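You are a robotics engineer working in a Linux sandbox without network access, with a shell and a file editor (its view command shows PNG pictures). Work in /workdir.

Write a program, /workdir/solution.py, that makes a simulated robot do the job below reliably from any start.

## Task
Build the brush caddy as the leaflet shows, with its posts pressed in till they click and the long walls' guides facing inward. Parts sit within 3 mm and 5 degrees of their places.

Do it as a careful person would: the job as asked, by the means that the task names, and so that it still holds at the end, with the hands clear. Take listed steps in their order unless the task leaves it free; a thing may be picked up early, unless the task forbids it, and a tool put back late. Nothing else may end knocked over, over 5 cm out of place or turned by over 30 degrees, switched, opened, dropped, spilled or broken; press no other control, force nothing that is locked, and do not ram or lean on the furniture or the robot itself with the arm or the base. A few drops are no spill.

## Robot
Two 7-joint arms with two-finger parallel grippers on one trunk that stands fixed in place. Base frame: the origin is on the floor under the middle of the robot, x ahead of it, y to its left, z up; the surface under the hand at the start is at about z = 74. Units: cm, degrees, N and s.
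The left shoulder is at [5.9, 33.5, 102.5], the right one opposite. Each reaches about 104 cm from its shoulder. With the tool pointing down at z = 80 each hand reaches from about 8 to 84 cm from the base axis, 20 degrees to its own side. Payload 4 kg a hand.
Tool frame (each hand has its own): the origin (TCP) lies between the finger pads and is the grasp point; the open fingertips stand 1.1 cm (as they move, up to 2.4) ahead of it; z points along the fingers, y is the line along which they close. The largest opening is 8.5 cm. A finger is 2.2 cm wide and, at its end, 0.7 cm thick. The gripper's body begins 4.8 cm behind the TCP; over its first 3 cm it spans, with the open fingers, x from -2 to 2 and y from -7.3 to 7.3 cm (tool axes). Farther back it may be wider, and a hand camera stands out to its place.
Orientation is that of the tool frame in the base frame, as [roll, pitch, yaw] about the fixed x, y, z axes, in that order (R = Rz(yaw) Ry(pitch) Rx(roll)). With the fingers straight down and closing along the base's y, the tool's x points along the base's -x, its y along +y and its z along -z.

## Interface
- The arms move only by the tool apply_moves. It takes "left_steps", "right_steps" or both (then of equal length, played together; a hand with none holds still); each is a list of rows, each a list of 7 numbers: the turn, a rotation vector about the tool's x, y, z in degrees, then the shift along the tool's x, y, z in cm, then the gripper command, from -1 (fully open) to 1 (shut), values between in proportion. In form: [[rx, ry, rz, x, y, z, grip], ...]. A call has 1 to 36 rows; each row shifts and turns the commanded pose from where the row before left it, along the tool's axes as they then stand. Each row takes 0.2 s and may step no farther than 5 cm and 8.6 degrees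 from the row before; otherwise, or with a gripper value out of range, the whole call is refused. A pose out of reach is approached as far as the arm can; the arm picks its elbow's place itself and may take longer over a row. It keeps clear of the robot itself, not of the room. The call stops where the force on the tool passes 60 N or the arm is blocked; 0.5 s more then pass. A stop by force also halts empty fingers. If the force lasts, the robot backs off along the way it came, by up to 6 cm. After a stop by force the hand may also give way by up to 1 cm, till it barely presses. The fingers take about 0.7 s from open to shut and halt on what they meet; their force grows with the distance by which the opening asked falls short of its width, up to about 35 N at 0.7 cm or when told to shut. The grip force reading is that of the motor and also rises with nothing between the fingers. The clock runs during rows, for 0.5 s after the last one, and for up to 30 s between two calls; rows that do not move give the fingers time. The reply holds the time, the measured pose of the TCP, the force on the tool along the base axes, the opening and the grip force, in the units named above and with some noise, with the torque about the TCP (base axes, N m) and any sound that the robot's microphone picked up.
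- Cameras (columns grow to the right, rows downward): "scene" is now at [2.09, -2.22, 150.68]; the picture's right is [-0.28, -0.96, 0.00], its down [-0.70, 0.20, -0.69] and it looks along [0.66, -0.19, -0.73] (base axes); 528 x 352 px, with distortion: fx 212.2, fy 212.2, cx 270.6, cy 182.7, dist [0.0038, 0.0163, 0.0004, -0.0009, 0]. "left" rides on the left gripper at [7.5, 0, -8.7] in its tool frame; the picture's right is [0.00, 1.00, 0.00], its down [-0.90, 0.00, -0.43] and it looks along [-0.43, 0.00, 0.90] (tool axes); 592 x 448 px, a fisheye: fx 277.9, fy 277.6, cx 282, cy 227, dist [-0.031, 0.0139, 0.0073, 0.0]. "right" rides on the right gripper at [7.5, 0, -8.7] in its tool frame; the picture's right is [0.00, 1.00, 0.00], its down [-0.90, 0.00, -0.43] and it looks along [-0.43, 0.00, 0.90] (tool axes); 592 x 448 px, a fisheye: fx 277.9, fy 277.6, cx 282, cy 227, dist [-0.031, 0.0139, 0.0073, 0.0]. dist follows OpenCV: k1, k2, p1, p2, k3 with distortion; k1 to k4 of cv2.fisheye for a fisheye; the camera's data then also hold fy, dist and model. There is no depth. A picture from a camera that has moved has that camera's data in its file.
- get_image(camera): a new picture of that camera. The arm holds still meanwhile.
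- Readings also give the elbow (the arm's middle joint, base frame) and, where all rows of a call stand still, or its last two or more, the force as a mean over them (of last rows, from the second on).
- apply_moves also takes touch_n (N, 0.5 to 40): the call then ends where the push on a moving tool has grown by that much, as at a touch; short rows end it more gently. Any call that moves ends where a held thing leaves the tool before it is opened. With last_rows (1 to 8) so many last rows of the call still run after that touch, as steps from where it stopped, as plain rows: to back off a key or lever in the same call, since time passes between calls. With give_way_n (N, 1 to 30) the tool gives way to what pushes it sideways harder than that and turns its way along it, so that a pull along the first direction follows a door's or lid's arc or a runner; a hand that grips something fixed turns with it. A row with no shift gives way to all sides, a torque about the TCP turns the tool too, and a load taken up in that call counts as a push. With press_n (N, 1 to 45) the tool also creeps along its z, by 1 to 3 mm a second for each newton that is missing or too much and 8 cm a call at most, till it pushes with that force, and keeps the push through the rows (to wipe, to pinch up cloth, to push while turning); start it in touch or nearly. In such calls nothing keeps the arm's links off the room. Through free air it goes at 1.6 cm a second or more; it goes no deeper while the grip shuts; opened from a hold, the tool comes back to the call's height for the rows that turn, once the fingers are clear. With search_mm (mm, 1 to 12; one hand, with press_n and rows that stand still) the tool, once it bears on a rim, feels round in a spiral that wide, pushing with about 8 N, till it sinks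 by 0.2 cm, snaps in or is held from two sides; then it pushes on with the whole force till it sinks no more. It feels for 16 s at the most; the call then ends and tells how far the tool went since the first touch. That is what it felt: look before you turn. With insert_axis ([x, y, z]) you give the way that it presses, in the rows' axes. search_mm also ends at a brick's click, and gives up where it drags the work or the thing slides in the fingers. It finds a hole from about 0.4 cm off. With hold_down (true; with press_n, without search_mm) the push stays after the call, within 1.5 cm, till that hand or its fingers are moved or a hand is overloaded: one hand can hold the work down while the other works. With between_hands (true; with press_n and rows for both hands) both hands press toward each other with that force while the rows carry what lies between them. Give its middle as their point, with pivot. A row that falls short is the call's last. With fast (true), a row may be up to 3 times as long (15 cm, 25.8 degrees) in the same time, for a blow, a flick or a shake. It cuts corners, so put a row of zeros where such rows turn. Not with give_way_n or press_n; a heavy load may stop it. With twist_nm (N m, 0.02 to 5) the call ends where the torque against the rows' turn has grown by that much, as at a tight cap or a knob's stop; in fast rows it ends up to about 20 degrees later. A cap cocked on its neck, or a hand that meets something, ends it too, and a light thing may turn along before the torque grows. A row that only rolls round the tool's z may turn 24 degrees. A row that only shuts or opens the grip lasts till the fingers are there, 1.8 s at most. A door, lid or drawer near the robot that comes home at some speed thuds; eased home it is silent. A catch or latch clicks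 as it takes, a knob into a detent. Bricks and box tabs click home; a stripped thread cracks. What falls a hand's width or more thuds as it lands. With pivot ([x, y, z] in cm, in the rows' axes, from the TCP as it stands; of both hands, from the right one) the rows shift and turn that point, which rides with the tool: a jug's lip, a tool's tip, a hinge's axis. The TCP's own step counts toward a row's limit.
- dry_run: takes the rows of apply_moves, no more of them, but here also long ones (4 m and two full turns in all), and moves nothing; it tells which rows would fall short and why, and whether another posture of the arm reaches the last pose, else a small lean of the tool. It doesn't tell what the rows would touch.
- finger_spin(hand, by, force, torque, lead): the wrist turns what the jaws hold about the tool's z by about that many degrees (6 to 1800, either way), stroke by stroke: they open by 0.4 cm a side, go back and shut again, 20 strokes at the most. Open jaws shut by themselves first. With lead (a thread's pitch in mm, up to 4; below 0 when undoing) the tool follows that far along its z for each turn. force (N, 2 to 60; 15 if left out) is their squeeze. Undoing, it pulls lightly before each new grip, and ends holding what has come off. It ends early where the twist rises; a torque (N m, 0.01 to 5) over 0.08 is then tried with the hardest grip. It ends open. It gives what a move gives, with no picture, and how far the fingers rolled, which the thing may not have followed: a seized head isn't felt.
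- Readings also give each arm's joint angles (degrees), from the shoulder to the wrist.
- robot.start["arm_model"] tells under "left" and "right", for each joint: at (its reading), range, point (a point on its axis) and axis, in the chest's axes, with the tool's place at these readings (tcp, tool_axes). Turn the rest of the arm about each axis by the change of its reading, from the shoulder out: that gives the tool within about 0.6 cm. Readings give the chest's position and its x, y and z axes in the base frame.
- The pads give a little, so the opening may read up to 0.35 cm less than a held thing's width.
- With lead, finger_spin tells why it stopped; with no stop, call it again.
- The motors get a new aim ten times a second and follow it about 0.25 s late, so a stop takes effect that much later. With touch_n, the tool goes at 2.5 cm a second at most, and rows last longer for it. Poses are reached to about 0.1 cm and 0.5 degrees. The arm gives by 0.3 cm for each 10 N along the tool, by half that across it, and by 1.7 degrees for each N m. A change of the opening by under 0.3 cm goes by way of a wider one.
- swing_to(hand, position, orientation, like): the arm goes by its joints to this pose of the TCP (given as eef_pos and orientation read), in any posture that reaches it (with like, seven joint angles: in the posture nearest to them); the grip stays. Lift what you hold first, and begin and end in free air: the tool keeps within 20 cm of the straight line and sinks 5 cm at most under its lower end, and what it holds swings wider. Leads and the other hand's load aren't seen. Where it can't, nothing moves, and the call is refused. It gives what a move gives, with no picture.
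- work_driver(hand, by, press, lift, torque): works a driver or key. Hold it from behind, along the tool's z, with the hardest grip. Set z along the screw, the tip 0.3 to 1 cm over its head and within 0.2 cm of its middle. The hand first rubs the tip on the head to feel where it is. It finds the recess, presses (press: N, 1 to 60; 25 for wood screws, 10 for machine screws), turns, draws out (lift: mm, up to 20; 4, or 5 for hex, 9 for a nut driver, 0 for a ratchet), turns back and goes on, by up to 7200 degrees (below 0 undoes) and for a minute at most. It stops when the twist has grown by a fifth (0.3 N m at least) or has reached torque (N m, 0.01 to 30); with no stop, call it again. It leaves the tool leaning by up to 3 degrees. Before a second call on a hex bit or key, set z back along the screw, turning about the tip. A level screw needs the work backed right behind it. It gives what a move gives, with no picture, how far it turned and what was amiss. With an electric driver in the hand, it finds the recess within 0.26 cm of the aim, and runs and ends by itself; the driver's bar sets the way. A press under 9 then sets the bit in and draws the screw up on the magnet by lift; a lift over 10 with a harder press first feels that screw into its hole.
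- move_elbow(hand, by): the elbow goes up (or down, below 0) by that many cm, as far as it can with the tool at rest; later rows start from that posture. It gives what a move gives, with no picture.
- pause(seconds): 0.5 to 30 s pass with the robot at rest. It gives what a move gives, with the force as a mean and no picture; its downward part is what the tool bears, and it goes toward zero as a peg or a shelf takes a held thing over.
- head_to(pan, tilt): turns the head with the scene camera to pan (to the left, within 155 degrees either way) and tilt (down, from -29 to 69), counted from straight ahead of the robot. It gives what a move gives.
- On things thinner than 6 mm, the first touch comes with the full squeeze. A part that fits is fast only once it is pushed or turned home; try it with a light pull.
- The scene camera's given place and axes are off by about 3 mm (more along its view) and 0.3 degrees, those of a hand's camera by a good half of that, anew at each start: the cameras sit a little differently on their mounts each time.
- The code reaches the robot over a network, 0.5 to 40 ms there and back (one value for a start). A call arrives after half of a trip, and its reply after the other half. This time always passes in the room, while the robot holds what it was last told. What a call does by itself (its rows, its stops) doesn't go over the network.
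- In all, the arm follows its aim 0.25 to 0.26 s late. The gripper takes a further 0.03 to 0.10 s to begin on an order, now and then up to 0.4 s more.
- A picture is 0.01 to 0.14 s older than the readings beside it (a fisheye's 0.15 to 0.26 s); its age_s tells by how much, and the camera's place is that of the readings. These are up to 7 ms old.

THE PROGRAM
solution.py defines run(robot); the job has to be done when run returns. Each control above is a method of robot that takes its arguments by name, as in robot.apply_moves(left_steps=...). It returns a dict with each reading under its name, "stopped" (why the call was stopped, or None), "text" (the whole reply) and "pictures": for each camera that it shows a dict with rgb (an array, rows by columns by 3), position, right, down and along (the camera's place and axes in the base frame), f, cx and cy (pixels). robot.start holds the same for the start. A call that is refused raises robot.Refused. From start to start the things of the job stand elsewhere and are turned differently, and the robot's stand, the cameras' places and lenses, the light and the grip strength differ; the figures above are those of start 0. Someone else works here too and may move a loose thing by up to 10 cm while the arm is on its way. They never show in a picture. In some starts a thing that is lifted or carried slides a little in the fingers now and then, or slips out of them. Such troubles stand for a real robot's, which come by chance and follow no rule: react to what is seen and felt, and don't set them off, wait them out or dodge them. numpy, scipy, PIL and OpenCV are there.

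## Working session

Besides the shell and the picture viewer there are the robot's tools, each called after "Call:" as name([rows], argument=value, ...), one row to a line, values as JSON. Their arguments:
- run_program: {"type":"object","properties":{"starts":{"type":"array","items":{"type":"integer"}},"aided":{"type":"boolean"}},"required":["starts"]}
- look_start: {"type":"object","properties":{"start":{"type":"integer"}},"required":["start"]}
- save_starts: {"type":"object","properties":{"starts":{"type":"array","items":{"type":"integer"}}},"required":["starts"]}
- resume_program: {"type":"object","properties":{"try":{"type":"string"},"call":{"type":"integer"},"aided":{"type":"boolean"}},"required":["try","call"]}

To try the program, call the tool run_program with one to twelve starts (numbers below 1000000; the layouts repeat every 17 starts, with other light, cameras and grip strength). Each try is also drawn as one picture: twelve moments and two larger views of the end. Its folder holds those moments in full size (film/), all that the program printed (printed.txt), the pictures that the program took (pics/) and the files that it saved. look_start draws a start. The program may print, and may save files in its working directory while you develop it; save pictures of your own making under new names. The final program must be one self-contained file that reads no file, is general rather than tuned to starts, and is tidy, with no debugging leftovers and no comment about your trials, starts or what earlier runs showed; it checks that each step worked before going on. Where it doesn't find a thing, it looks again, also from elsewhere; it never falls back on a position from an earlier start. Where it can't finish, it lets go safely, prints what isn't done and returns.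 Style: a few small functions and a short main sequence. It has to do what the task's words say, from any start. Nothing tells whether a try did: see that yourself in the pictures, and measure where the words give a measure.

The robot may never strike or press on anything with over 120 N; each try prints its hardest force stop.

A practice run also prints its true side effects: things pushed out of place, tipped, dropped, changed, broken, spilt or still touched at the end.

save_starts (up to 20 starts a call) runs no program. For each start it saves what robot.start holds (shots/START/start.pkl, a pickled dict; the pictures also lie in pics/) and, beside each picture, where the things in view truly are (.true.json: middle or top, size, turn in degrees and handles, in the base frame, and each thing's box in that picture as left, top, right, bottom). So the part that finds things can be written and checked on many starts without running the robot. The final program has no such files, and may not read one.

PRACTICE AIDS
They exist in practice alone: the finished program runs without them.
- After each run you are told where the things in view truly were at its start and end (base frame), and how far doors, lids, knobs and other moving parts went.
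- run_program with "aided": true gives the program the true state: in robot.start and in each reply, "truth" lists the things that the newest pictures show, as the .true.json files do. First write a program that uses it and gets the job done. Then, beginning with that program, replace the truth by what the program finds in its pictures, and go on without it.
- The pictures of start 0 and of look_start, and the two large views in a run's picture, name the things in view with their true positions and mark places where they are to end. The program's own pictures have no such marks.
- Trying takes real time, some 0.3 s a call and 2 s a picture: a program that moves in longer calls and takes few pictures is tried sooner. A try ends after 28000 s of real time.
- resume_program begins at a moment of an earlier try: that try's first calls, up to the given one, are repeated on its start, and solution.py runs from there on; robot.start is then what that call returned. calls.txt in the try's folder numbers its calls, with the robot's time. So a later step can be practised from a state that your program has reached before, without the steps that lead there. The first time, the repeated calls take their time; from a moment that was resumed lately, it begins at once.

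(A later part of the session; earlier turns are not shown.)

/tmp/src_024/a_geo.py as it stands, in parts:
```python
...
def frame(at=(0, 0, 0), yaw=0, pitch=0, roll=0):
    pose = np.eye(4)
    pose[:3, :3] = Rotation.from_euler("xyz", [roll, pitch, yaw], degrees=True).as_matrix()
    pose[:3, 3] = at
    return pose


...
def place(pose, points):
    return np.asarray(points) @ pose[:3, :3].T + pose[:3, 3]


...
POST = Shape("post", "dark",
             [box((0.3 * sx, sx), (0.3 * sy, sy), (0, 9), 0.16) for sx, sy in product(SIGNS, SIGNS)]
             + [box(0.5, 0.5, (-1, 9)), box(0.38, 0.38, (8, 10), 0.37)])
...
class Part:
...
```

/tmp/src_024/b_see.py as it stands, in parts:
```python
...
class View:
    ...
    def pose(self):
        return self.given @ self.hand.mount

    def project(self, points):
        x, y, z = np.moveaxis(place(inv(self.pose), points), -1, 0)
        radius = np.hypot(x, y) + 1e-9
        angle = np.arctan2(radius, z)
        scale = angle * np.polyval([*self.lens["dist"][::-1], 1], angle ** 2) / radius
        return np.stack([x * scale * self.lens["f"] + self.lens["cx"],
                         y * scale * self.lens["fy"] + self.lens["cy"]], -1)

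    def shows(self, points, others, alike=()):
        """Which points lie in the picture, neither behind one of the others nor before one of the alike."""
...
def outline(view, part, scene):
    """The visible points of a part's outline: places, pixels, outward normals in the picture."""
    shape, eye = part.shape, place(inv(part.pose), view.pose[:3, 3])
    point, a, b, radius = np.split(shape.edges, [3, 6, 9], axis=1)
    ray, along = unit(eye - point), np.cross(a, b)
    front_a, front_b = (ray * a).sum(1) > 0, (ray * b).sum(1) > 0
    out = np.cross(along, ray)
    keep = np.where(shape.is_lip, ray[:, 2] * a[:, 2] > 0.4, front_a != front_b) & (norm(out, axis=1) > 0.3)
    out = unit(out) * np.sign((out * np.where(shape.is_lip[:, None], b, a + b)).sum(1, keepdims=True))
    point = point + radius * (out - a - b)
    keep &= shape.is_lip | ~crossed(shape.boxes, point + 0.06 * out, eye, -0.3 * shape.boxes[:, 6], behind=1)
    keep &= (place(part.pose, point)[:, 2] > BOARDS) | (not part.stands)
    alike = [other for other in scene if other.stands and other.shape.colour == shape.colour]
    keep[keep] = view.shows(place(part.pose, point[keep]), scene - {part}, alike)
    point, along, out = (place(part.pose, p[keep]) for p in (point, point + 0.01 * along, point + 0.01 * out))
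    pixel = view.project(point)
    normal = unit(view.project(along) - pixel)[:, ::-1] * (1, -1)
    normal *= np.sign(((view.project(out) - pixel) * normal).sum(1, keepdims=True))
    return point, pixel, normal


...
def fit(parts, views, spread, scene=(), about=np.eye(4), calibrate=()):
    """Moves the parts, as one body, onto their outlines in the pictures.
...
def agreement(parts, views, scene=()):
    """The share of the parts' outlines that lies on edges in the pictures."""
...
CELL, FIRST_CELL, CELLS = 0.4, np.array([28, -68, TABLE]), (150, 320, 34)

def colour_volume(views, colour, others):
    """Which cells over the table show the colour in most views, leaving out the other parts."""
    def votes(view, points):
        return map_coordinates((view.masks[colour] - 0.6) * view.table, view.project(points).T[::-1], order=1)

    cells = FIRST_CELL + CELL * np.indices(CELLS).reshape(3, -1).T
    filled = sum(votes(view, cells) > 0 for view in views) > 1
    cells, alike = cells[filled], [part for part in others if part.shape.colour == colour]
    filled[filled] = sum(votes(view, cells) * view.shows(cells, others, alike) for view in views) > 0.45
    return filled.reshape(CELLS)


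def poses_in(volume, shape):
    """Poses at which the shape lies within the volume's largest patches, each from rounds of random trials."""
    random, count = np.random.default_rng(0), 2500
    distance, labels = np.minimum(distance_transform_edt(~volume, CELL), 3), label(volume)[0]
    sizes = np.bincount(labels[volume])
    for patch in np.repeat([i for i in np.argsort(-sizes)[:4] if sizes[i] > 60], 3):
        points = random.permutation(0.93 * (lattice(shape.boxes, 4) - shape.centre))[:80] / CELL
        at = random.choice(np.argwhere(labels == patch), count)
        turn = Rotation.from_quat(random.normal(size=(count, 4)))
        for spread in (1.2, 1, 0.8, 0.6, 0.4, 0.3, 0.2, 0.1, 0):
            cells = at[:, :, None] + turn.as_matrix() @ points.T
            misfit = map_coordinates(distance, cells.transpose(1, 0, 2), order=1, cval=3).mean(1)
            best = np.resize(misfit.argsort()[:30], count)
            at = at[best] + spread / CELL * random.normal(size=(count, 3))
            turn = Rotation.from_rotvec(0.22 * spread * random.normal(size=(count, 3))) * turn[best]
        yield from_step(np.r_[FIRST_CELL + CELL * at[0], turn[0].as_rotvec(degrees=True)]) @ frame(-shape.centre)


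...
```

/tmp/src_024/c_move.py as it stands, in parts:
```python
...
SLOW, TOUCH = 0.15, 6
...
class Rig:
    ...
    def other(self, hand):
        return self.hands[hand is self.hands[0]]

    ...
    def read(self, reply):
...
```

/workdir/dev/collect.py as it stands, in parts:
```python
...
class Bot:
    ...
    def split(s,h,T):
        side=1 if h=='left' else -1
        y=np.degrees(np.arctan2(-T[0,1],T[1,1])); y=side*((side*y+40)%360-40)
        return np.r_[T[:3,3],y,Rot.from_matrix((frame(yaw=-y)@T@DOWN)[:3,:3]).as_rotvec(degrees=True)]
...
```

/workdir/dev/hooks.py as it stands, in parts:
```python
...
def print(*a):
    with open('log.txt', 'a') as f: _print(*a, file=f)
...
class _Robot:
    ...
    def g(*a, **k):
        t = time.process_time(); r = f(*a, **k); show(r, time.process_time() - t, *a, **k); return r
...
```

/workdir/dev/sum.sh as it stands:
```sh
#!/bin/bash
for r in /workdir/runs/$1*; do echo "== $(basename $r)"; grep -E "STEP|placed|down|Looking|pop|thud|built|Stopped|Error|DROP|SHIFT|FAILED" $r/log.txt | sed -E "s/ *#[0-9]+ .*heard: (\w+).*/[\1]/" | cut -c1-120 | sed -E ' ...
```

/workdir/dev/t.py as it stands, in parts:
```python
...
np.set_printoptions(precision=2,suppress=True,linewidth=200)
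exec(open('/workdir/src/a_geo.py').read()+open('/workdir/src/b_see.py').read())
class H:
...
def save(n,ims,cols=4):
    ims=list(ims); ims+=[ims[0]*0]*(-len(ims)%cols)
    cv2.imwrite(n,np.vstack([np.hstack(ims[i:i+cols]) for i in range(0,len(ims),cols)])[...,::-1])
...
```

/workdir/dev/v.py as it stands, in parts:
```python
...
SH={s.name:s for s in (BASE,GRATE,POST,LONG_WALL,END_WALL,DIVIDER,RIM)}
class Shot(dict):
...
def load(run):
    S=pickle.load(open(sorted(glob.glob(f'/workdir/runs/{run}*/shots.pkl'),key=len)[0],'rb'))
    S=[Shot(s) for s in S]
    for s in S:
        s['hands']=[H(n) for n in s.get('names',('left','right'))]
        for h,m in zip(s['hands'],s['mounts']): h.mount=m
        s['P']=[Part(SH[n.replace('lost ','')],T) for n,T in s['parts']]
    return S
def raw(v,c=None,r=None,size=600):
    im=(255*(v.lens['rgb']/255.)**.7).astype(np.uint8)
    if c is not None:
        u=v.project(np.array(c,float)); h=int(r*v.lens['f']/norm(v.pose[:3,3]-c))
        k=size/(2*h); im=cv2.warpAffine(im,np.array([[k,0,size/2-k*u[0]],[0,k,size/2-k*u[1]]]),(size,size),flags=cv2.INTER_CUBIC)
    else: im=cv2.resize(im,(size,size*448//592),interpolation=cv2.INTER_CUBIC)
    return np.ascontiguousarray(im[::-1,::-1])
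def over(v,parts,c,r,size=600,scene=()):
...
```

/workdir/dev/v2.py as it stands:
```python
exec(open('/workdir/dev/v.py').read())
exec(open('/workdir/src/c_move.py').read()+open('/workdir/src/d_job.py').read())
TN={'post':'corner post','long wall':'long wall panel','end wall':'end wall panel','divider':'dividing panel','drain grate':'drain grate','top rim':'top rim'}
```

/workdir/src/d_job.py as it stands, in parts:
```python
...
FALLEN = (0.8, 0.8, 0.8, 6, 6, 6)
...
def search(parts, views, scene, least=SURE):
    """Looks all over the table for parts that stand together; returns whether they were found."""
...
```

```bash
cd /workdir && dev/sum.sh 029 | sed 's/Looking again, since the/~/g'
```

```text
== 029_start0
|0 d0.95 T |1 DROP 9 13 [thud] ~ post slipped out. F d0.09 T |2 DROP 7 12 [thud] ~ post slipped out. F d0.16 T |3 DROP 9 13 [thud] ~ post slipped out. F d0.08 T |4 [thud] DROP 9 13 ~ post slipped out. F d0.06 T 
== 029_start1
|0 d0.11 T |1 DROP 5 7 [thud] ~ post slipped out. F d0.12 T |2 DROP 5 6 [thud] ~ post slipped out. F ~ post is not where it was. F d0.07 T |3 DROP 7 12 [thud] ~ post slipped out. F d0.13 T |4 DROP 7 11 [thud] ~ post slipped out. F ~ post is not where it was. ~ post was not found. F ~ post is not where it was. F ~ post is not where it was. F ~ post is not where it was. Stopped, since the post could not be set in. Not set in: post, long wall, long wall, end wall, end wall, divider, top ri 
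== 029_start11
|0 d0.47 T |1 DROP 4 6 [thud] ~ post slipped out. F d0.06 T |2 DROP 6 8 [thud] ~ post slipped out. F d0.02 T |3 DROP 13 17 ~ post slipped out. F d0.19 T |4 DROP 8 13 [thud] ~ post slipped out. F d0.11 T 
== 029_start14
|0 d0.14 T |1 DROP 29 34 [thud] ~ post slipped out. F ~ post slipped out. F d0.18 T |2 DROP 14 15 [thud] ~ post slipped out. F ~ post was not gripped. F ~ post was not gripped. F ~ post was not gripped. F ~ post was not gripped. F ~ post was not gripped. Stopped, since the post could not be set in. Not set in: post, post, post, long wall, long wall, end wall, end wall, div 
== 029_start8
|0 d0.47 T |1 DROP 36 41 ~ post slipped out. F d0.05 T |2 DROP 3 7 [thud] ~ post slipped out. F ~ post slipped out. F d0.09 T |3 DROP 7 12 [thud] ~ post slipped out. F d0.09 T |4 DROP 10 12 [thud] ~ post slipped out. [thud] ~ post was not found. ~ post was not found. ~ post was not found. ~ post was not found. ~ post was not found. Stopped, since the post could not be set in. Not set in: post, long wall, long wall, end wall, end wall, divider, top ri 
== 029_start9
|0 ~ drain grate was not gripped. F d0.39 T |1 DROP 3 6 [thud] ~ post slipped out. F d0.11 T |2 DROP 7 8 [thud] ~ post slipped out. F d0.15 T |3 DROP 32 37 [thud] ~ post slipped out. F d0.13 T |4 DROP 11 14 [thud] ~ post slipped out. ~ post was not found. ~ post was not found. ~ post was not found. ~ post was not found. ~ post was not found. Stopped, since the post could not be set in. Not set in: post, long wall, long wall, end wall, end wall, divider, top ri 
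```

```bash
cd /workdir && cat > dev/seg.sh <<'E'
#!/bin/bash
awk "/^STEP $(($2+1)) /{exit} /^STEP $2 /{f=1} f" /workdir/runs/$1/log.txt | sed -E "s/stopped in row ([0-9]+) \((left|right) hand\): the force on the tool changed by as ?m?u?c?h?/TOUCH \1/; s/\['heard[^]]*\]//; s/ +/ /g; s/\{'touch_n': 6\}//" | grep -vE '^ best (top rim|long wall|divider|base) 1 True|t[0-9.]+ apply \[[0-9]+, [0-9]+\][^{]*w[0-9.]+ *$' | awk '/^ look/{if(!p)print; p=1; next}{p=0; print}' | cut -c1-${3:-150}
E
chmod +x dev/seg.sh; dev/seg.sh 029_start9 0 | head -24; echo; dev/seg.sh 029_start14 1 | grep -v '^ #.*w[0-9.]* *$' ; dev/seg.sh 029_start14 2 | head -44
```

```text
STEP 0 drain grate after call 18
 look 4 (#22)
 best drain grate 1 True 0.91 [53.72 8.34 75.77 -0.56 -0.13 -0.61] [0.91] 0.1
 grip left [-0. 0. 0.92 0. -0. 0. ] 4.9 [ 54.07 -27.49 45.09 142.59]
 #23 t91.6 apply [3] l [53.63, 8.17, 82.07] F[0.3, 0.4, 0.0] w6.62 
 #24 t93.5 apply [7]  l [53.87, 8.45, 78.79] F[-0.2, 0.0, -0.2] w6.62 
 #25 t95.9 apply [9]  l [53.83, 8.47, 77.63] F[0.2, 0.4, 0.4] w6.62 
 #26 t97.8 apply [7]  l [53.65, 8.35, 76.63] F[0.9, -0.5, 0.2] w6.62 
 #27 t99.9 apply [1] l [53.69, 8.39, 76.56] F[-0.5, 0.7, 1.3] w0.0 
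 #28 t101.2 apply [1] l [53.69, 8.38, 76.54] F[0.9, -0.2, -1.4] w6.58 
 #29 t102.5 apply [4] l [53.7, 8.44, 81.16] F[0.5, -0.1, 0.0] w6.58 
 #30 t103.7 apply [3] l [53.65, 8.51, 89.09] F[0.1, -0.7, -0.6] w8.51 
Looking again, since the drain grate was not gripped.
 look 5 (#35)
 best post 1 True 0.88 [ 74.09 -27.91 75.6 -0. 0. -6.27] [0.84 0.86] 0.8
 best drain grate 1 False 0.12 [53.72 8.34 75.77 -0.56 -0.13 -0.61] [0.13 0.16] 0.4
 search drain grate 1 True [53.45 16.63 75.81 -0.94 0.01 -0.7 ] 14.6
 look 9 (#50)
 near drain grate True 0.88 [53.47 16.62 75.79 -0.18 -0.04 -0.62] 19.8
 best drain grate 2 False 0.18 [ 66. 8.05 76.35 0. -0. -90.01] [0.15 0.23] 1.5
placed False
 look 15 (#68)
 best drain grate 1 True 0.94 [53.46 16.61 75.79 -0.18 -0.04 -0.62] [0.94] 0.1
 grip left [ 0. -0. 0.92 0. -0. 180. ] 4.9 [ 50.67 -19.46 41.12 -32.11]

STEP 1 post after call 43
 look 7 (#47)
 best post 1 True 0.87 [ 60.19 -16.74 75.6 0. -0. 3.09] [0.87] 0.1
 grip right [ -0. -0.13 8.01 0. -12. 90. ] 2.0 [ 56.74 10.59 52.97 -98.99]
DROP 29 34
 #55 t127.8 apply [34] r [66.12, -1.53, 100.2] F[-0.2, 0.8, 1.0] w3.52 {'heard': 'thud'} 
Looking again, since the post slipped out.
 look 8 (#60)
 best post 1 True 0.93 [ 61.21 -34.78 75.6 0. -0. 3.13] [0.75 0.92] 0.8
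 best post 1 False 0.11 [ 66.28 -1.33 92.19 -0.4 1.57 -99.38] [0.19 0. ] 0.3
 search post 1 False [ 66.28 -1.33 92.19 -0.4 1.57 -99.38] 4.0
 near post True 0.89 [ 71.89 -7.76 74.95 87.2 88.13 -37.65] 15.3
 look 12 (#75)
 near post True 0.86 [ 71.92 -7.75 74.95 86.31 89.09 -38.64] 25.3
placed False
 look 14 (#82)
 best post 1 True 0.53 [ 71.89 -7.82 74.95 86.31 89.09 -38.69] [0.53] 0.1
 grip right [ -1.59 0. 2.84 0. -77.94 0. ] 2.0 [63.15 16.97 48.02 35.01]
 #85 t228.5 apply [8]  r [70.26, -10.61, 78.04] F[-0.8, -0.5, 0.6] w3.69 TOUCH 8 
 #87 t231.5 apply [3] r [70.11, -10.38, 80.55] F[0.5, 0.5, 0.1] w0.03 stopped in row 3 (right hand): the held thing left the tool; the comma 
Looking again, since the post slipped out.
 look 15 (#92)
 best post 1 True 0.9 [ 61.22 -34.78 75.6 -0. -0. 3.18] [0.77 0.89] 0.5
 best post 1 False 0.17 [ 71.96 -7.83 77.4 85.8 89.22 -39.37] [0.1 0.19] 0.3
 search post 1 False [ 71.96 -7.83 77.4 85.8 89.22 -39.37] 5.8
 near post True 0.89 [ 72.2 -7.99 74.9 69.02 89.37 -55.03] 14.0
 look 19 (#107)
 near post True 0.88 [ 72.2 -7.98 74.92 83.99 88.86 -39.99] 21.2
placed False
 look 21 (#114)
 best post 1 True 0.59 [ 72.14 -8.04 74.92 83.99 88.86 -39.87] [0.59] 0.0
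 grip right [ -1.59 0. 2.84 0. -77.88 0. ] 2.0 [63.35 16.65 48.39 36.59]
 #117 t326.7 apply [9]  r [70.36, -10.52, 78.07] F[0.0, 1.1, 1.1] w3.76 TOUCH 9 
 look 22 (#124)
 best post 5 True 0.6 [50.82 -2.36 95.15 18.73 32.71 93.43] [0.81 0.25] 0.5
 grip left [ 0.13 0. 8.01 0. 12. 0. ] 2.0 [ 59.88 -10.27 77.72 87.15]
 look 23 (#136)
 best post 5 True 0.71 [ 67.7 -0.18 88.24 0.26 0.13 178.01] [0.54 0.72] 0.4
 #142 t374.8 apply [9] {'touch_n': 10} l [67.75, -0.31, 83.66] F[0.6, -0.5, 0.4] w2.03 TOUCH 7 {'heard': 'snap'} 
down [-0.08 0.06 0.18 0.26 0.03 -0.01] True
placed True
STEP 2 post after call 145
 look 24 (#148)
 best post 1 True 0.72 [ 60.49 -22.84 75.6 -0. -0. 3.22] [0.73] 0.0
 grip right [ 0. 0.13 8.01 0. 12. 90. ] 2.0 [ 58.01 17.6 62.75 -119.66]
 #149 t386.1 apply [3] r [60.52, -22.44, 89.04] F[-0.9, -0.1, 0.0] w3.73 
 #150 t388.2 apply [7]  r [60.49, -22.92, 85.82] F[-0.1, -0.1, 0.3] w3.73 
 #151 t390.5 apply [9]  r [60.38, -22.66, 84.8] F[-0.3, -0.2, -0.2] w3.73 
 #152 t393.4 apply [8]  r [60.61, -22.88, 83.37] F[0.2, 0.4, 0.2] w3.73 
 #153 t394.6 apply [1] r [60.6, -22.89, 83.37] F[-1.1, -0.8, -0.3] w2.02 
 #154 t395.7 apply [3] r [60.55, -22.71, 85.88] F[0.2, 0.8, -1.1] w2.02 
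 #155 t397.1 apply [4] r [60.45, -22.75, 96.08] F[1.1, -0.1, 0.0] w2.02 
DROP 14 15
 #156 t401.1 apply [15] r [67.75, -8.23, 96.17] F[-0.3, 0.1, -0.1] w3.55 {'heard': 'thud'} 
Looking again, since the post slipped out.
 look 25 (#161)
 best post 1 True 0.89 [ 61.22 -34.78 75.6 -0. -0. 3.17] [0.64 0.84] 0.5
 best post 1 False 0.08 [67.73 -8.26 88.4 -0.3 0.2 88.06] [0.06 0. ] 0.3
 search post 1 False [67.73 -8.26 88.4 -0.3 0.2 88.06] 5.4
 near post True 0.73 [66.78 -8.83 76.53 69.97 -6.22 90.23] 25.3
 look 29 (#176)
 near post True 0.71 [66.78 -8.84 76.53 69.95 -0.22 88.11] 29.9
placed False
 look 32 (#185)
 best post 1 True 0.66 [66.77 -8.83 76.53 69.95 -0.22 88.03] [0.66] 0.1
 grip right [ 0. 1.61 2.73 0. -81.95 -90. ] 2.0 [ 61.98 23.62 48.89 141.95]
 #186 t507.8 apply [3] r [67.85, -8.64, 84.46] F[-0.1, 0.0, 0.1] w3.66 
 #187 t509.8 apply [7]  r [68.28, -8.81, 81.17] F[-0.1, -0.5, -0.1] w3.66 
 #188 t511.9 apply [8]  r [68.46, -8.87, 80.05] F[-1.2, -0.5, 0.1] w3.66 
 #189 t514.1 apply [8]  r [68.86, -9.05, 78.91] F[0.3, -0.7, -0.5] w3.66 
 #190 t515.2 apply [1] r [68.83, -8.93, 78.93] F[0.3, -0.2, 0.6] w2.02 
 #191 t516.4 apply [3] r [68.7, -8.91, 81.58] F[-0.8, 0.3, -0.4] w2.02 
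 #192 t518.1 apply [6] r [68.68, -9.08, 96.37] F[-0.8, 0.2, -0.1] w2.02 
 look 33 (#197)
 best post 5 False 0.04 [ 52.73 -2.89 95.81 40.32 -4.12 -162.05] [0.03 0.06] 0.5
 best post 5 False 0.04 [ 52.73 -2.89 95.81 40.32 -4.12 -162.05] [0.03 0.06] 0.5
 best post 5 False 0.04 [ 52.73 -2.89 95.81 40.32 -4.12 -162.05] [0.03 0.06] 0.5
 grip left [ -0.26 0. 8.17 0. -24. 0. ] 2.0 [ 58.04 -9.97 75.07 -11.65]
 #198 t533.7 apply [3] l [51.19, 6.17, 106.38] F[-0.5, 0.5, -0.2] w3.74 
 #199 t535.9 apply [8]  l [51.3, 3.42, 103.52] F[0.2, 0.2, 0.2] w3.74 
 #200 t538.2 apply [9]  l [51.5, 2.71, 102.67] F[0.6, 0.4, 0.7] w3.74 
 #201 t540.0 apply [6]  l [51.68, 2.41, 101.95] F[0.1, 0.3, 1.1] w3.74 
 #202 t541.1 apply [1] l [51.68, 2.41, 101.95] F[0.0, -0.4, -0.3] w0.0 
 #203 t542.2 apply [1] l [51.68, 2.41, 101.95] F[-0.2, -0.2, 0.3] w3.67 
 #204 t543.7 apply [4] l [50.85, 5.21, 105.4] F[0.1, 0.7, 1.3] w3.67 
```

```bash
cd /workdir && dev/seg.sh 029_start1 4 | grep -v '^ #' | grep -E 'near|look|Looking|best post 1 (True|False)' | head -22; dev/seg.sh 029_start9 4 | grep -E 'near|look|Looking' | head -14;  cat > /tmp/k.py <<'E'
exec(open('/workdir/dev/v2.py').read())
S=load('029_start14'); ims=[]
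P=S[32]['P']; g=min([p for p in P if p.shape is POST],key=lambda p:norm(p.pose[:3,3]-(66.8,-8.8,76.5)))
ims+=[over(v,[g],np.array((70,-9,78)),10,300,P) for v in S[29]['views']+S[32]['views']]
P=S[33]['P']; g=max([p for p in P if p.shape is POST],key=lambda p:p.pose[2,3])
ims+=[over(v,[g],place(g.pose,(0,0,3)),9,300,P) for v in S[33]['views']]
del S
for run,c in (('029_start1',(41.9,-16.8,76.9)),('029_start9',(62.6,15.6,76.6))):
    S=load(run); ims+=[raw(s['views'][0],c,10,300) for s in S[-5:-1]]; del S
save('/tmp/o.png',ims,4)
E
timeout 300 python3 /tmp/k.py
```

```text
 look 58 (#329)
 best post 1 True 0.8 [ 56.04 -44.54 75.6 -0. -0. -5.22] [0.8] 0.0
Looking again, since the post slipped out.
 look 59 (#342)
 best post 1 False 0.06 [ 40.75 -14.91 88.31 -0.1 0.2 -7. ] [0. 0.08] 0.2
 near post False 0.06 [ 40.75 -14.91 88.31 -0.1 0.2 -7. ] 18.8
 look 63 (#357)
 near post True 0.56 [ 75.04 -41.09 74.47 -41.38 -46.93 -6.15] 42.9
 look 69 (#375)
 best post 1 False 0.03 [ 75.04 -41.09 74.47 -41.38 -46.93 -6.15] [0.03] 0.0
Looking again, since the post is not where it was.
 look 70 (#380)
 look 72 (#389)
 best post 1 False 0.48 [ 75.04 -41.09 74.47 -41.38 -46.93 -6.15] [0.29 0.79] 0.3
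 near post True 0.59 [ 70.77 -34.66 79.24 -139.64 38.34 171.65] 19.3
 look 74 (#396)
 near post False 0.46 [ 70.77 -34.66 79.24 -139.64 38.34 171.65] 18.5
 near post False 0.46 [ 70.77 -34.66 79.24 -139.64 38.34 171.65] 17.6
 look 76 (#402)
 near post False 0.4 [ 70.77 -34.66 79.24 -139.64 38.34 171.65] 27.1
Looking again, since the post was not found.
 look 78 (#410)
 look 53 (#322)
Looking again, since the post slipped out.
 look 54 (#335)
 look 56 (#344)
 near post False 0.16 [61.87 15.3 88.44 -0.27 -0.3 0.28] 23.3
 look 58 (#351)
 near post False 0.12 [61.87 15.3 88.44 -0.27 -0.3 0.28] 39.4
 near post False 0.12 [61.87 15.3 88.44 -0.27 -0.3 0.28] 41.7
 look 62 (#364)
 near post False 0.11 [61.87 15.3 88.44 -0.27 -0.3 0.28] 64.3
Looking again, since the post was not found.
 look 66 (#378)
 near post False 0.15 [61.87 15.3 88.44 -0.27 -0.3 0.28] 17.1
 look 70 (#393)
```

View /tmp/o.png

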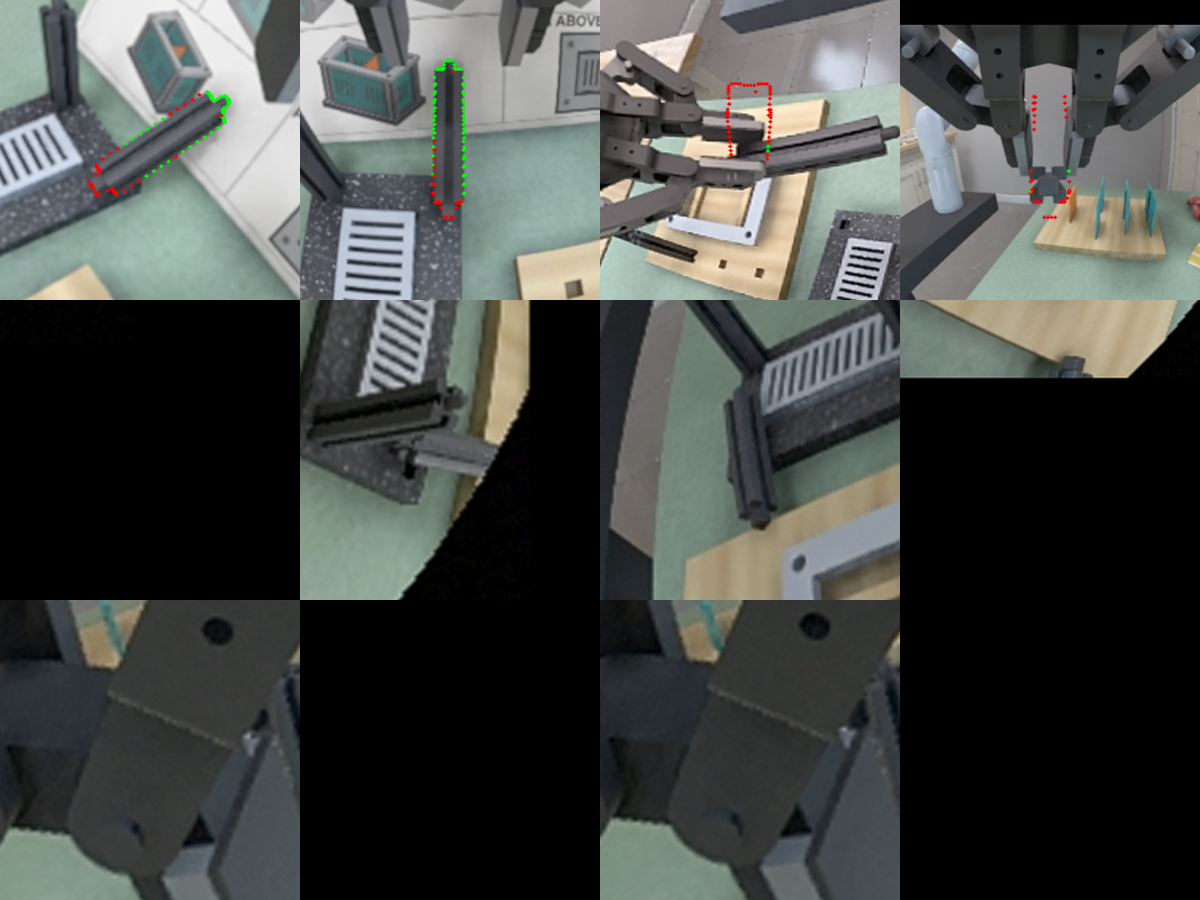

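```bash
cd /workdir && python3 - <<'E'
s=open('src/b_see.py').read()
s=s.replace('''    alike = [other for other in scene if other.stands and other.shape.colour == shape.colour]
''','''    fallen = shape.upright and not part.stands
    alike = [other for other in scene if other.shape.colour == shape.colour and (other.stands or fallen)]
''')
open('src/b_see.py','w').write(s)
E
cat > /tmp/cases.py <<'E'
exec(open('/workdir/dev/v2.py').read())
import re
def cases(run):
    """(look index, part name, number of look_round looks, reference pose) for each slip"""
    lines=open(f'/workdir/runs/{run}/log.txt').read().split('\n'); out=[]
    for i,l in enumerate(lines):
        if 'slipped out' in l:
            rest=lines[i+1:]; end=next((j for j,x in enumerate(rest) if x.startswith(('placed','Looking'))),len(rest))
            looks=[int(re.search(r'look (\d+)',x)[1]) for x in rest[:end] if x.startswith('   look')]
            near_=[x for x in rest[:end] if x.startswith('  near')]
            if looks: out.append((re.search('since the (.*) slipped',l)[1],looks,near_[-1][2:] if near_ else ''))
    return out
E
cat > /tmp/mk.py <<'E'
exec(open('/tmp/cases.py').read())
os.makedirs('/tmp/cases',exist_ok=True)
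for d in sorted(glob.glob('/workdir/runs/02[3-9]*')+glob.glob('/workdir/runs/03*')):
    run=os.path.basename(d); C=cases(run)
    if not C or glob.glob(f'/tmp/cases/{run}_*'): continue
    S=pickle.load(open(d+'/shots.pkl','rb'))
    for name,looks,ref in C:
        if not ref: continue
        pickle.dump(dict(name=name,shots=[S[k] for k in looks[:10]],ref=ref),open(f'/tmp/cases/{run}_{looks[0]:03d}_{name.replace(" ","")}.pkl','wb'))
    del S
E
timeout 500 python3 /tmp/mk.py; ls /tmp/cases | tr '\n' ' '
cat > /tmp/c.py <<'E'
exec(open('/workdir/dev/v2.py').read())
import warnings; warnings.simplefilter('ignore')
def case(f):
    c=pickle.load(open(f,'rb')); S=[Shot(s) for s in c['shots']]
    for s in S:
        s['hands']=[H(n) for n in s['names']]
        for h,m in zip(s['hands'],s['mounts']): h.mount=m
    P=[Part(SH[n],T) for n,T in S[0]['parts'] if not n.startswith('lost')]
    part=max((p for p in P if p.shape.name==c['name']),key=lambda p:p.pose[2,3])
    return part,P,[v for s in S[:4] for v in s['views']],[v for s in S[4:] for v in s['views']],c['ref']
E
cat > /tmp/k.py <<'E'
exec(open('/tmp/c.py').read())
for f,true in (('029_start1_059',(41.9,-16.8,76.9)),('029_start9_054',(62.6,15.6,76.6)),('023_start16_067',(52.9,-5.4,76.7))):
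    g,P,V,W,ref=case(glob.glob(f'/tmp/cases/{f}*')[0]); others=set(P)-{g}; print(f,true)
    vol=colour_volume(V,'dark',others); L,n=label(vol); sz=np.bincount(L[vol])
    for i in np.argsort(-sz)[:5]:
        c=np.argwhere(L==i)*CELL+FIRST_CELL; print('  ',sz[i],c.min(0),c.max(0))
    for q in poses_in(vol,POST):
        g.pose=q; a=place(q,POST.centre),q[:3,2]; fit([g],V,FALLEN,others,frame(POST.centre))
        if norm(a[0]-true)<9: print(*a,place(g.pose,POST.centre),g.pose[:3,2],round(agreement([g],V,P),2))
E
timeout 400 python3 /tmp/k.py
```

```text
023_start13_005_draingrate.pkl 023_start13_028_post.pkl 023_start13_084_longwall.pkl 023_start13_125_longwall.pkl 023_start13_217_endwall.pkl 023_start13_290_toprim.pkl 023_start16_005_draingrate.pkl 023_start16_067_post.pkl 023_start16_105_post.pkl 023_start16_118_post.pkl 023_start16_133_longwall.pkl 023_start16_189_longwall.pkl 023_start16_309_endwall.pkl 023_start16_376_toprim.pkl 023_start5_005_draingrate.pkl 023_start5_028_post.pkl 023_start5_051_longwall.pkl 023_start5_066_longwall.pkl 023_start5_136_endwall.pkl 023_start5_185_toprim.pkl 023_start7_005_draingrate.pkl 023_start7_032_post.pkl 023_start7_055_longwall.pkl 023_start7_103_longwall.pkl 023_start7_133_endwall.pkl 023_start7_170_toprim.pkl 024_start37_037_endwall.pkl 024_start38_005_draingrate.pkl 024_start38_054_toprim.pkl 024_start40_026_endwall.pkl 024_start41_005_draingrate.pkl 024_start46_010_post.pkl 029_start0_008_post.pkl 029_start0_022_post.pkl 029_start0_034_post.pkl 029_start0_047_post.pkl 029_start11_008_post.pkl 029_start11_020_post.pkl 029_start11_033_post.pkl 029_start11_045_post.pkl 029_start14_008_post.pkl 029_start14_015_post.pkl 029_start14_025_post.pkl 029_start1_008_post.pkl 029_start1_020_post.pkl 029_start1_045_post.pkl 029_start1_059_post.pkl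 029_start8_008_post.pkl 029_start8_020_post.pkl 029_start8_028_post.pkl 029_start8_038_post.pkl 029_start8_052_post.pkl 029_start9_019_post.pkl 029_start9_029_post.pkl 029_start9_043_post.pkl 029_start9_054_post.pkl 029_start1_059 (41.9, -16.8, 76.9)
   1941 [ 67.2 -42.   74. ] [ 76.4 -33.2  84. ]
   981 [ 40. -22.  74.] [ 43.6 -17.2  86. ]
   247 [ 69.6 -20.8  74.8] [ 74.4 -13.6  80.8]
   137 [72.  25.6 74. ] [74.8 35.6 76. ]
   51 [80.4 32.8 74. ] [83.2 34.  77.6]
[ 41.27 -20.4   79.35] [ 0.26 -0.03 -0.96] [ 41.31 -20.65  78.8 ] [ 0.23 -0.08 -0.97] 0.25
[ 41.5  -19.44  78.87] [-0.22 -0.2   0.95] [ 40.96 -20.33  78.35] [-0.22 -0.27  0.94] 0.19
[ 41.35 -20.28  79.31] [-0.24  0.01  0.97] [ 41.94 -20.27  79.58] [-0.19  0.01  0.98] 0.23
029_start9_054 (62.6, 15.6, 76.6)
   3522 [ 74.8 -32.4  75.6] [ 87.6 -24.4  87.2]
   1333 [59.2 10.8 74. ] [65.2 20.8 82.4]
   333 [83.6 40.8 74.4] [87.6 50.4 78.4]
   257 [ 80.8 -11.2  74.4] [86.4 -4.4 80.8]
   116 [ 78.8 -26.4  80.8] [ 83.2 -24.4  86.8]
[61.83 16.3  77.86] [ 0.42  0.64 -0.65] [61.67 16.6  78.1 ] [ 0.44  0.55 -0.71] 0.45
[61.85 16.28 77.77] [ 0.43  0.63 -0.65] [61.58 16.6  78.12] [ 0.45  0.55 -0.7 ] 0.4
[61.68 16.42 77.9 ] [ 0.46  0.63 -0.63] [61.45 16.54 78.32] [ 0.44  0.59 -0.68] 0.46
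023_start16_067 (52.9, -5.4, 76.7)
   2478 [ 46.8 -11.2  74. ] [60.8  2.  87.2]
   1534 [ 72.8 -30.4  74. ] [ 83.2 -22.4  83.2]
   226 [74.4 40.  74. ] [80.  45.6 78.8]
   121 [74.  -8.8 74.8] [76.8 -2.4 78.8]
   95 [ 50.  -12.8  74. ] [ 61.6 -12.4  75.2]
[53.07 -5.97 77.79] [-0.32  0.6   0.73] [53.29 -6.77 78.6 ] [-0.36  0.55  0.75] 0.39
[52.84 -5.57 78.06] [-0.35  0.59  0.73] [53.1  -6.19 78.82] [-0.33  0.68  0.66] 0.34
[53.   -5.56 77.79] [-0.42  0.55  0.72] [53.4  -6.17 77.07] [-0.54  0.51  0.67] 0.35
```

```bash
cd /workdir && python3 - <<'E'
s=open('src/b_see.py').read()
old=s[s.index("def colour_volume("):s.index("    for patch in np.repeat(")]
new='''def colour_volume(views, colour, others):
    """Which cells over the table show the colour in most views: clearly, and if only before a like part."""
    def votes(view, points):
        return map_coordinates((view.masks[colour] - 0.6) * view.table, view.project(points).T[::-1], order=1)

    cells = FIRST_CELL + CELL * np.indices(CELLS).reshape(3, -1).T
    filled = np.array([sum(votes(view, cells) > 0 for view in views) > 1] * 2)
    cells = cells[filled[0]]
    for layer, alike in zip(filled, ([part for part in others if part.shape.colour == colour], [])):
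        layer[layer] = sum(votes(view, cells) * view.shows(cells, others, alike) for view in views) > 0.45
    return filled.reshape(2, *CELLS)


def poses_in(volume, shape):
    """Poses at which the shape lies within the volume's largest patches, each from rounds of random trials."""
    random, count, labels = np.random.default_rng(0), 2500, label(volume[0])[0]
    clearly, perhaps = (distance_transform_edt(~layer, CELL) for layer in volume)
    distance, sizes = np.minimum(clearly, perhaps + 0.1).clip(max=3), np.bincount(labels[labels > 0])
'''
s=s.replace(old,new)
open('src/b_see.py','w').write(s)
E
cat > /tmp/k.py <<'E'
exec(open('/tmp/c.py').read())
for f,true in (('029_start1_059',(41.9,-16.8,76.9)),('029_start9_054',(62.6,15.6,76.6)),('023_start16_067',(52.9,-5.4,76.7))):
  g,P,V0,W,ref=case(glob.glob(f'/tmp/cases/{f}*')[0]); others=set(P)-{g}; print(f,true,len(W))
  for V in ((V0,V0+W) if f[:3]=='029' else (V0,)):
    vol=colour_volume(V,'dark',others); L,n=label(vol[0]); sz=np.bincount(L[vol[0]])
    for i in np.argsort(-sz)[:3]:
        c=np.argwhere(L==i)*CELL+FIRST_CELL; print('  ',sz[i],c.min(0),c.max(0))
    for q in poses_in(vol,POST):
        g.pose=q; a=place(q,POST.centre),q[:3,2]; fit([g],V,FALLEN,others,frame(POST.centre))
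        if norm(a[0]-true)<9: print(*a,place(g.pose,POST.centre),g.pose[:3,2],round(agreement([g],V,P),2))
E
timeout 500 python3 /tmp/k.py
```

```text
029_start1_059 (41.9, -16.8, 76.9) 6
   1941 [ 67.2 -42.   74. ] [ 76.4 -33.2  84. ]
   981 [ 40. -22.  74.] [ 43.6 -17.2  86. ]
   247 [ 69.6 -20.8  74.8] [ 74.4 -13.6  80.8]
[ 41.16 -18.22  78.97] [ 0.29 -0.64 -0.71] [ 40.71 -18.71  78.47] [ 0.18 -0.67 -0.72] 0.33
[ 41.22 -18.26  78.73] [ 0.31 -0.66 -0.68] [ 40.71 -18.64  78.42] [ 0.17 -0.68 -0.71] 0.33
[ 40.92 -17.53  79.14] [ 0.29 -0.73 -0.62] [ 40.78 -18.4   78.55] [ 0.14 -0.74 -0.66] 0.31
   1408 [ 66.8 -42.4  74. ] [ 76.8 -32.8  83.2]
   817 [ 40.4 -22.   74. ] [ 43.6 -15.2  79.6]
   269 [ 69.6 -20.8  74.4] [ 74.4 -13.6  80.8]
[ 41.79 -16.83  76.83] [ 0.12 -0.97 -0.22] [ 41.97 -16.96  76.98] [ 0.02 -0.99 -0.13] 0.48
[ 41.6  -16.92  76.99] [ 0.11 -0.99 -0.13] [ 41.85 -16.98  76.66] [ 0.07 -0.99 -0.08] 0.54
[ 41.64 -16.92  76.87] [ 0.15 -0.96 -0.24] [ 41.94 -16.96  76.95] [ 0.02 -0.99 -0.12] 0.48
029_start9_054 (62.6, 15.6, 76.6) 6
   3522 [ 74.8 -32.4  75.6] [ 87.6 -24.4  87.2]
   1333 [59.2 10.8 74. ] [65.2 20.8 82.4]
   333 [83.6 40.8 74.4] [87.6 50.4 78.4]
[61.76 16.21 77.73] [ 0.44  0.64 -0.63] [61.4  16.46 78.25] [ 0.45  0.63 -0.64] 0.43
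[61.63 16.43 77.83] [ 0.44  0.65 -0.62] [61.55 16.58 78.22] [ 0.44  0.57 -0.69] 0.45
[61.65 16.36 77.96] [ 0.47  0.62 -0.63] [61.48 16.53 78.28] [ 0.43  0.6  -0.67] 0.43
   3522 [ 74.8 -32.4  75.6] [ 87.6 -24.4  87.2]
   840 [60.8 13.6 74. ] [65.2 20.8 79.6]
   398 [83.6 40.4 74. ] [87.6 50.4 78.4]
[62.   15.56 77.31] [ 0.24  0.94 -0.24] [62.58 15.54 76.68] [ 0.09  1.   -0.03] 0.92
[62.04 15.55 77.47] [ 0.26  0.92 -0.29] [62.54 15.54 76.75] [ 0.1   0.99 -0.05] 0.92
[62.09 15.74 77.49] [ 0.28  0.9  -0.33] [62.48 15.55 76.77] [ 0.11  0.99 -0.06] 0.76
023_start16_067 (52.9, -5.4, 76.7) 2
   2478 [ 46.8 -11.2  74. ] [60.8  2.  87.2]
   1534 [ 72.8 -30.4  74. ] [ 83.2 -22.4  83.2]
   226 [74.4 40.  74. ] [80.  45.6 78.8]
[52.76 -5.29 77.99] [ 0.4  -0.57 -0.72] [53.67 -6.22 77.02] [ 0.42 -0.55 -0.72] 0.34
[52.85 -5.54 78.07] [-0.34  0.56  0.75] [53.04 -6.64 78.68] [-0.33  0.58  0.75] 0.33
[52.83 -5.55 77.84] [ 0.43 -0.58 -0.69] [53.31 -6.09 77.1 ] [ 0.54 -0.58 -0.6 ] 0.43
```

```bash
cd /workdir && cat > /tmp/k.py <<'E'
exec(open('/tmp/c.py').read())
g,P,V0,W,ref=case(glob.glob(f'/tmp/cases/029_start1_059*')[0]); others=set(P)-{g}; V=V0+W; best=(0,)
for r in (0,22,45,67):
    g.pose=frame((41.9,-16.9,76.8),3.5,0,96)@frame((0,0,-4.5),r); fit([g],V,np.divide(FALLEN,2),others,frame(POST.centre)); a=agreement([g],V,P)
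    print(place(g.pose,POST.centre),g.pose[2,:3],round(a,2),np.array([agreement([g],[v],P) for v in V])); best=max(best,(a,r,g.pose))
g.pose=best[2]; ims=[over(v,[g],np.array((41.9,-16.9,76.8)),8,300,P) for v in W]
g.pose=frame((75.04,-41.09,74.47),-6.15,-46.93,-41.38); print(agreement([g],V,P),sum(len(outline(v,g,set(P))[0]) for v in V))
ims+=[over(v,[g],place(g.pose,POST.centre),10,300,P) for v in V0[1:4:2]]
save('/tmp/o.png',ims,4)
E
timeout 500 python3 /tmp/k.py
```

```text
[ 41.91 -16.95  76.92] [ 0.03  0.99 -0.11] 0.48 [0.12 0.52 0.   0.   0.   0.   0.   0.3  0.35 0.64 0.38 0.41 0.37 0.4 ]
[ 41.87 -16.96  76.72] [ 0.38  0.92 -0.08] 0.54 [0.16 0.51 0.   0.   0.   0.   0.   0.27 0.42 0.52 0.41 0.48 0.58 0.59]
[ 41.89 -16.95  76.88] [ 0.6   0.79 -0.09] 0.51 [0.   0.42 0.   0.   0.   0.   0.   0.28 0.32 0.51 0.49 0.5  0.37 0.71]
[ 41.64 -16.95  76.81] [ 0.9   0.43 -0.09] 0.47 [0.16 0.49 0.   0.   0.   0.   0.   0.27 0.3  0.49 0.64 0.42 0.28 0.42]
0.5569883 508
```

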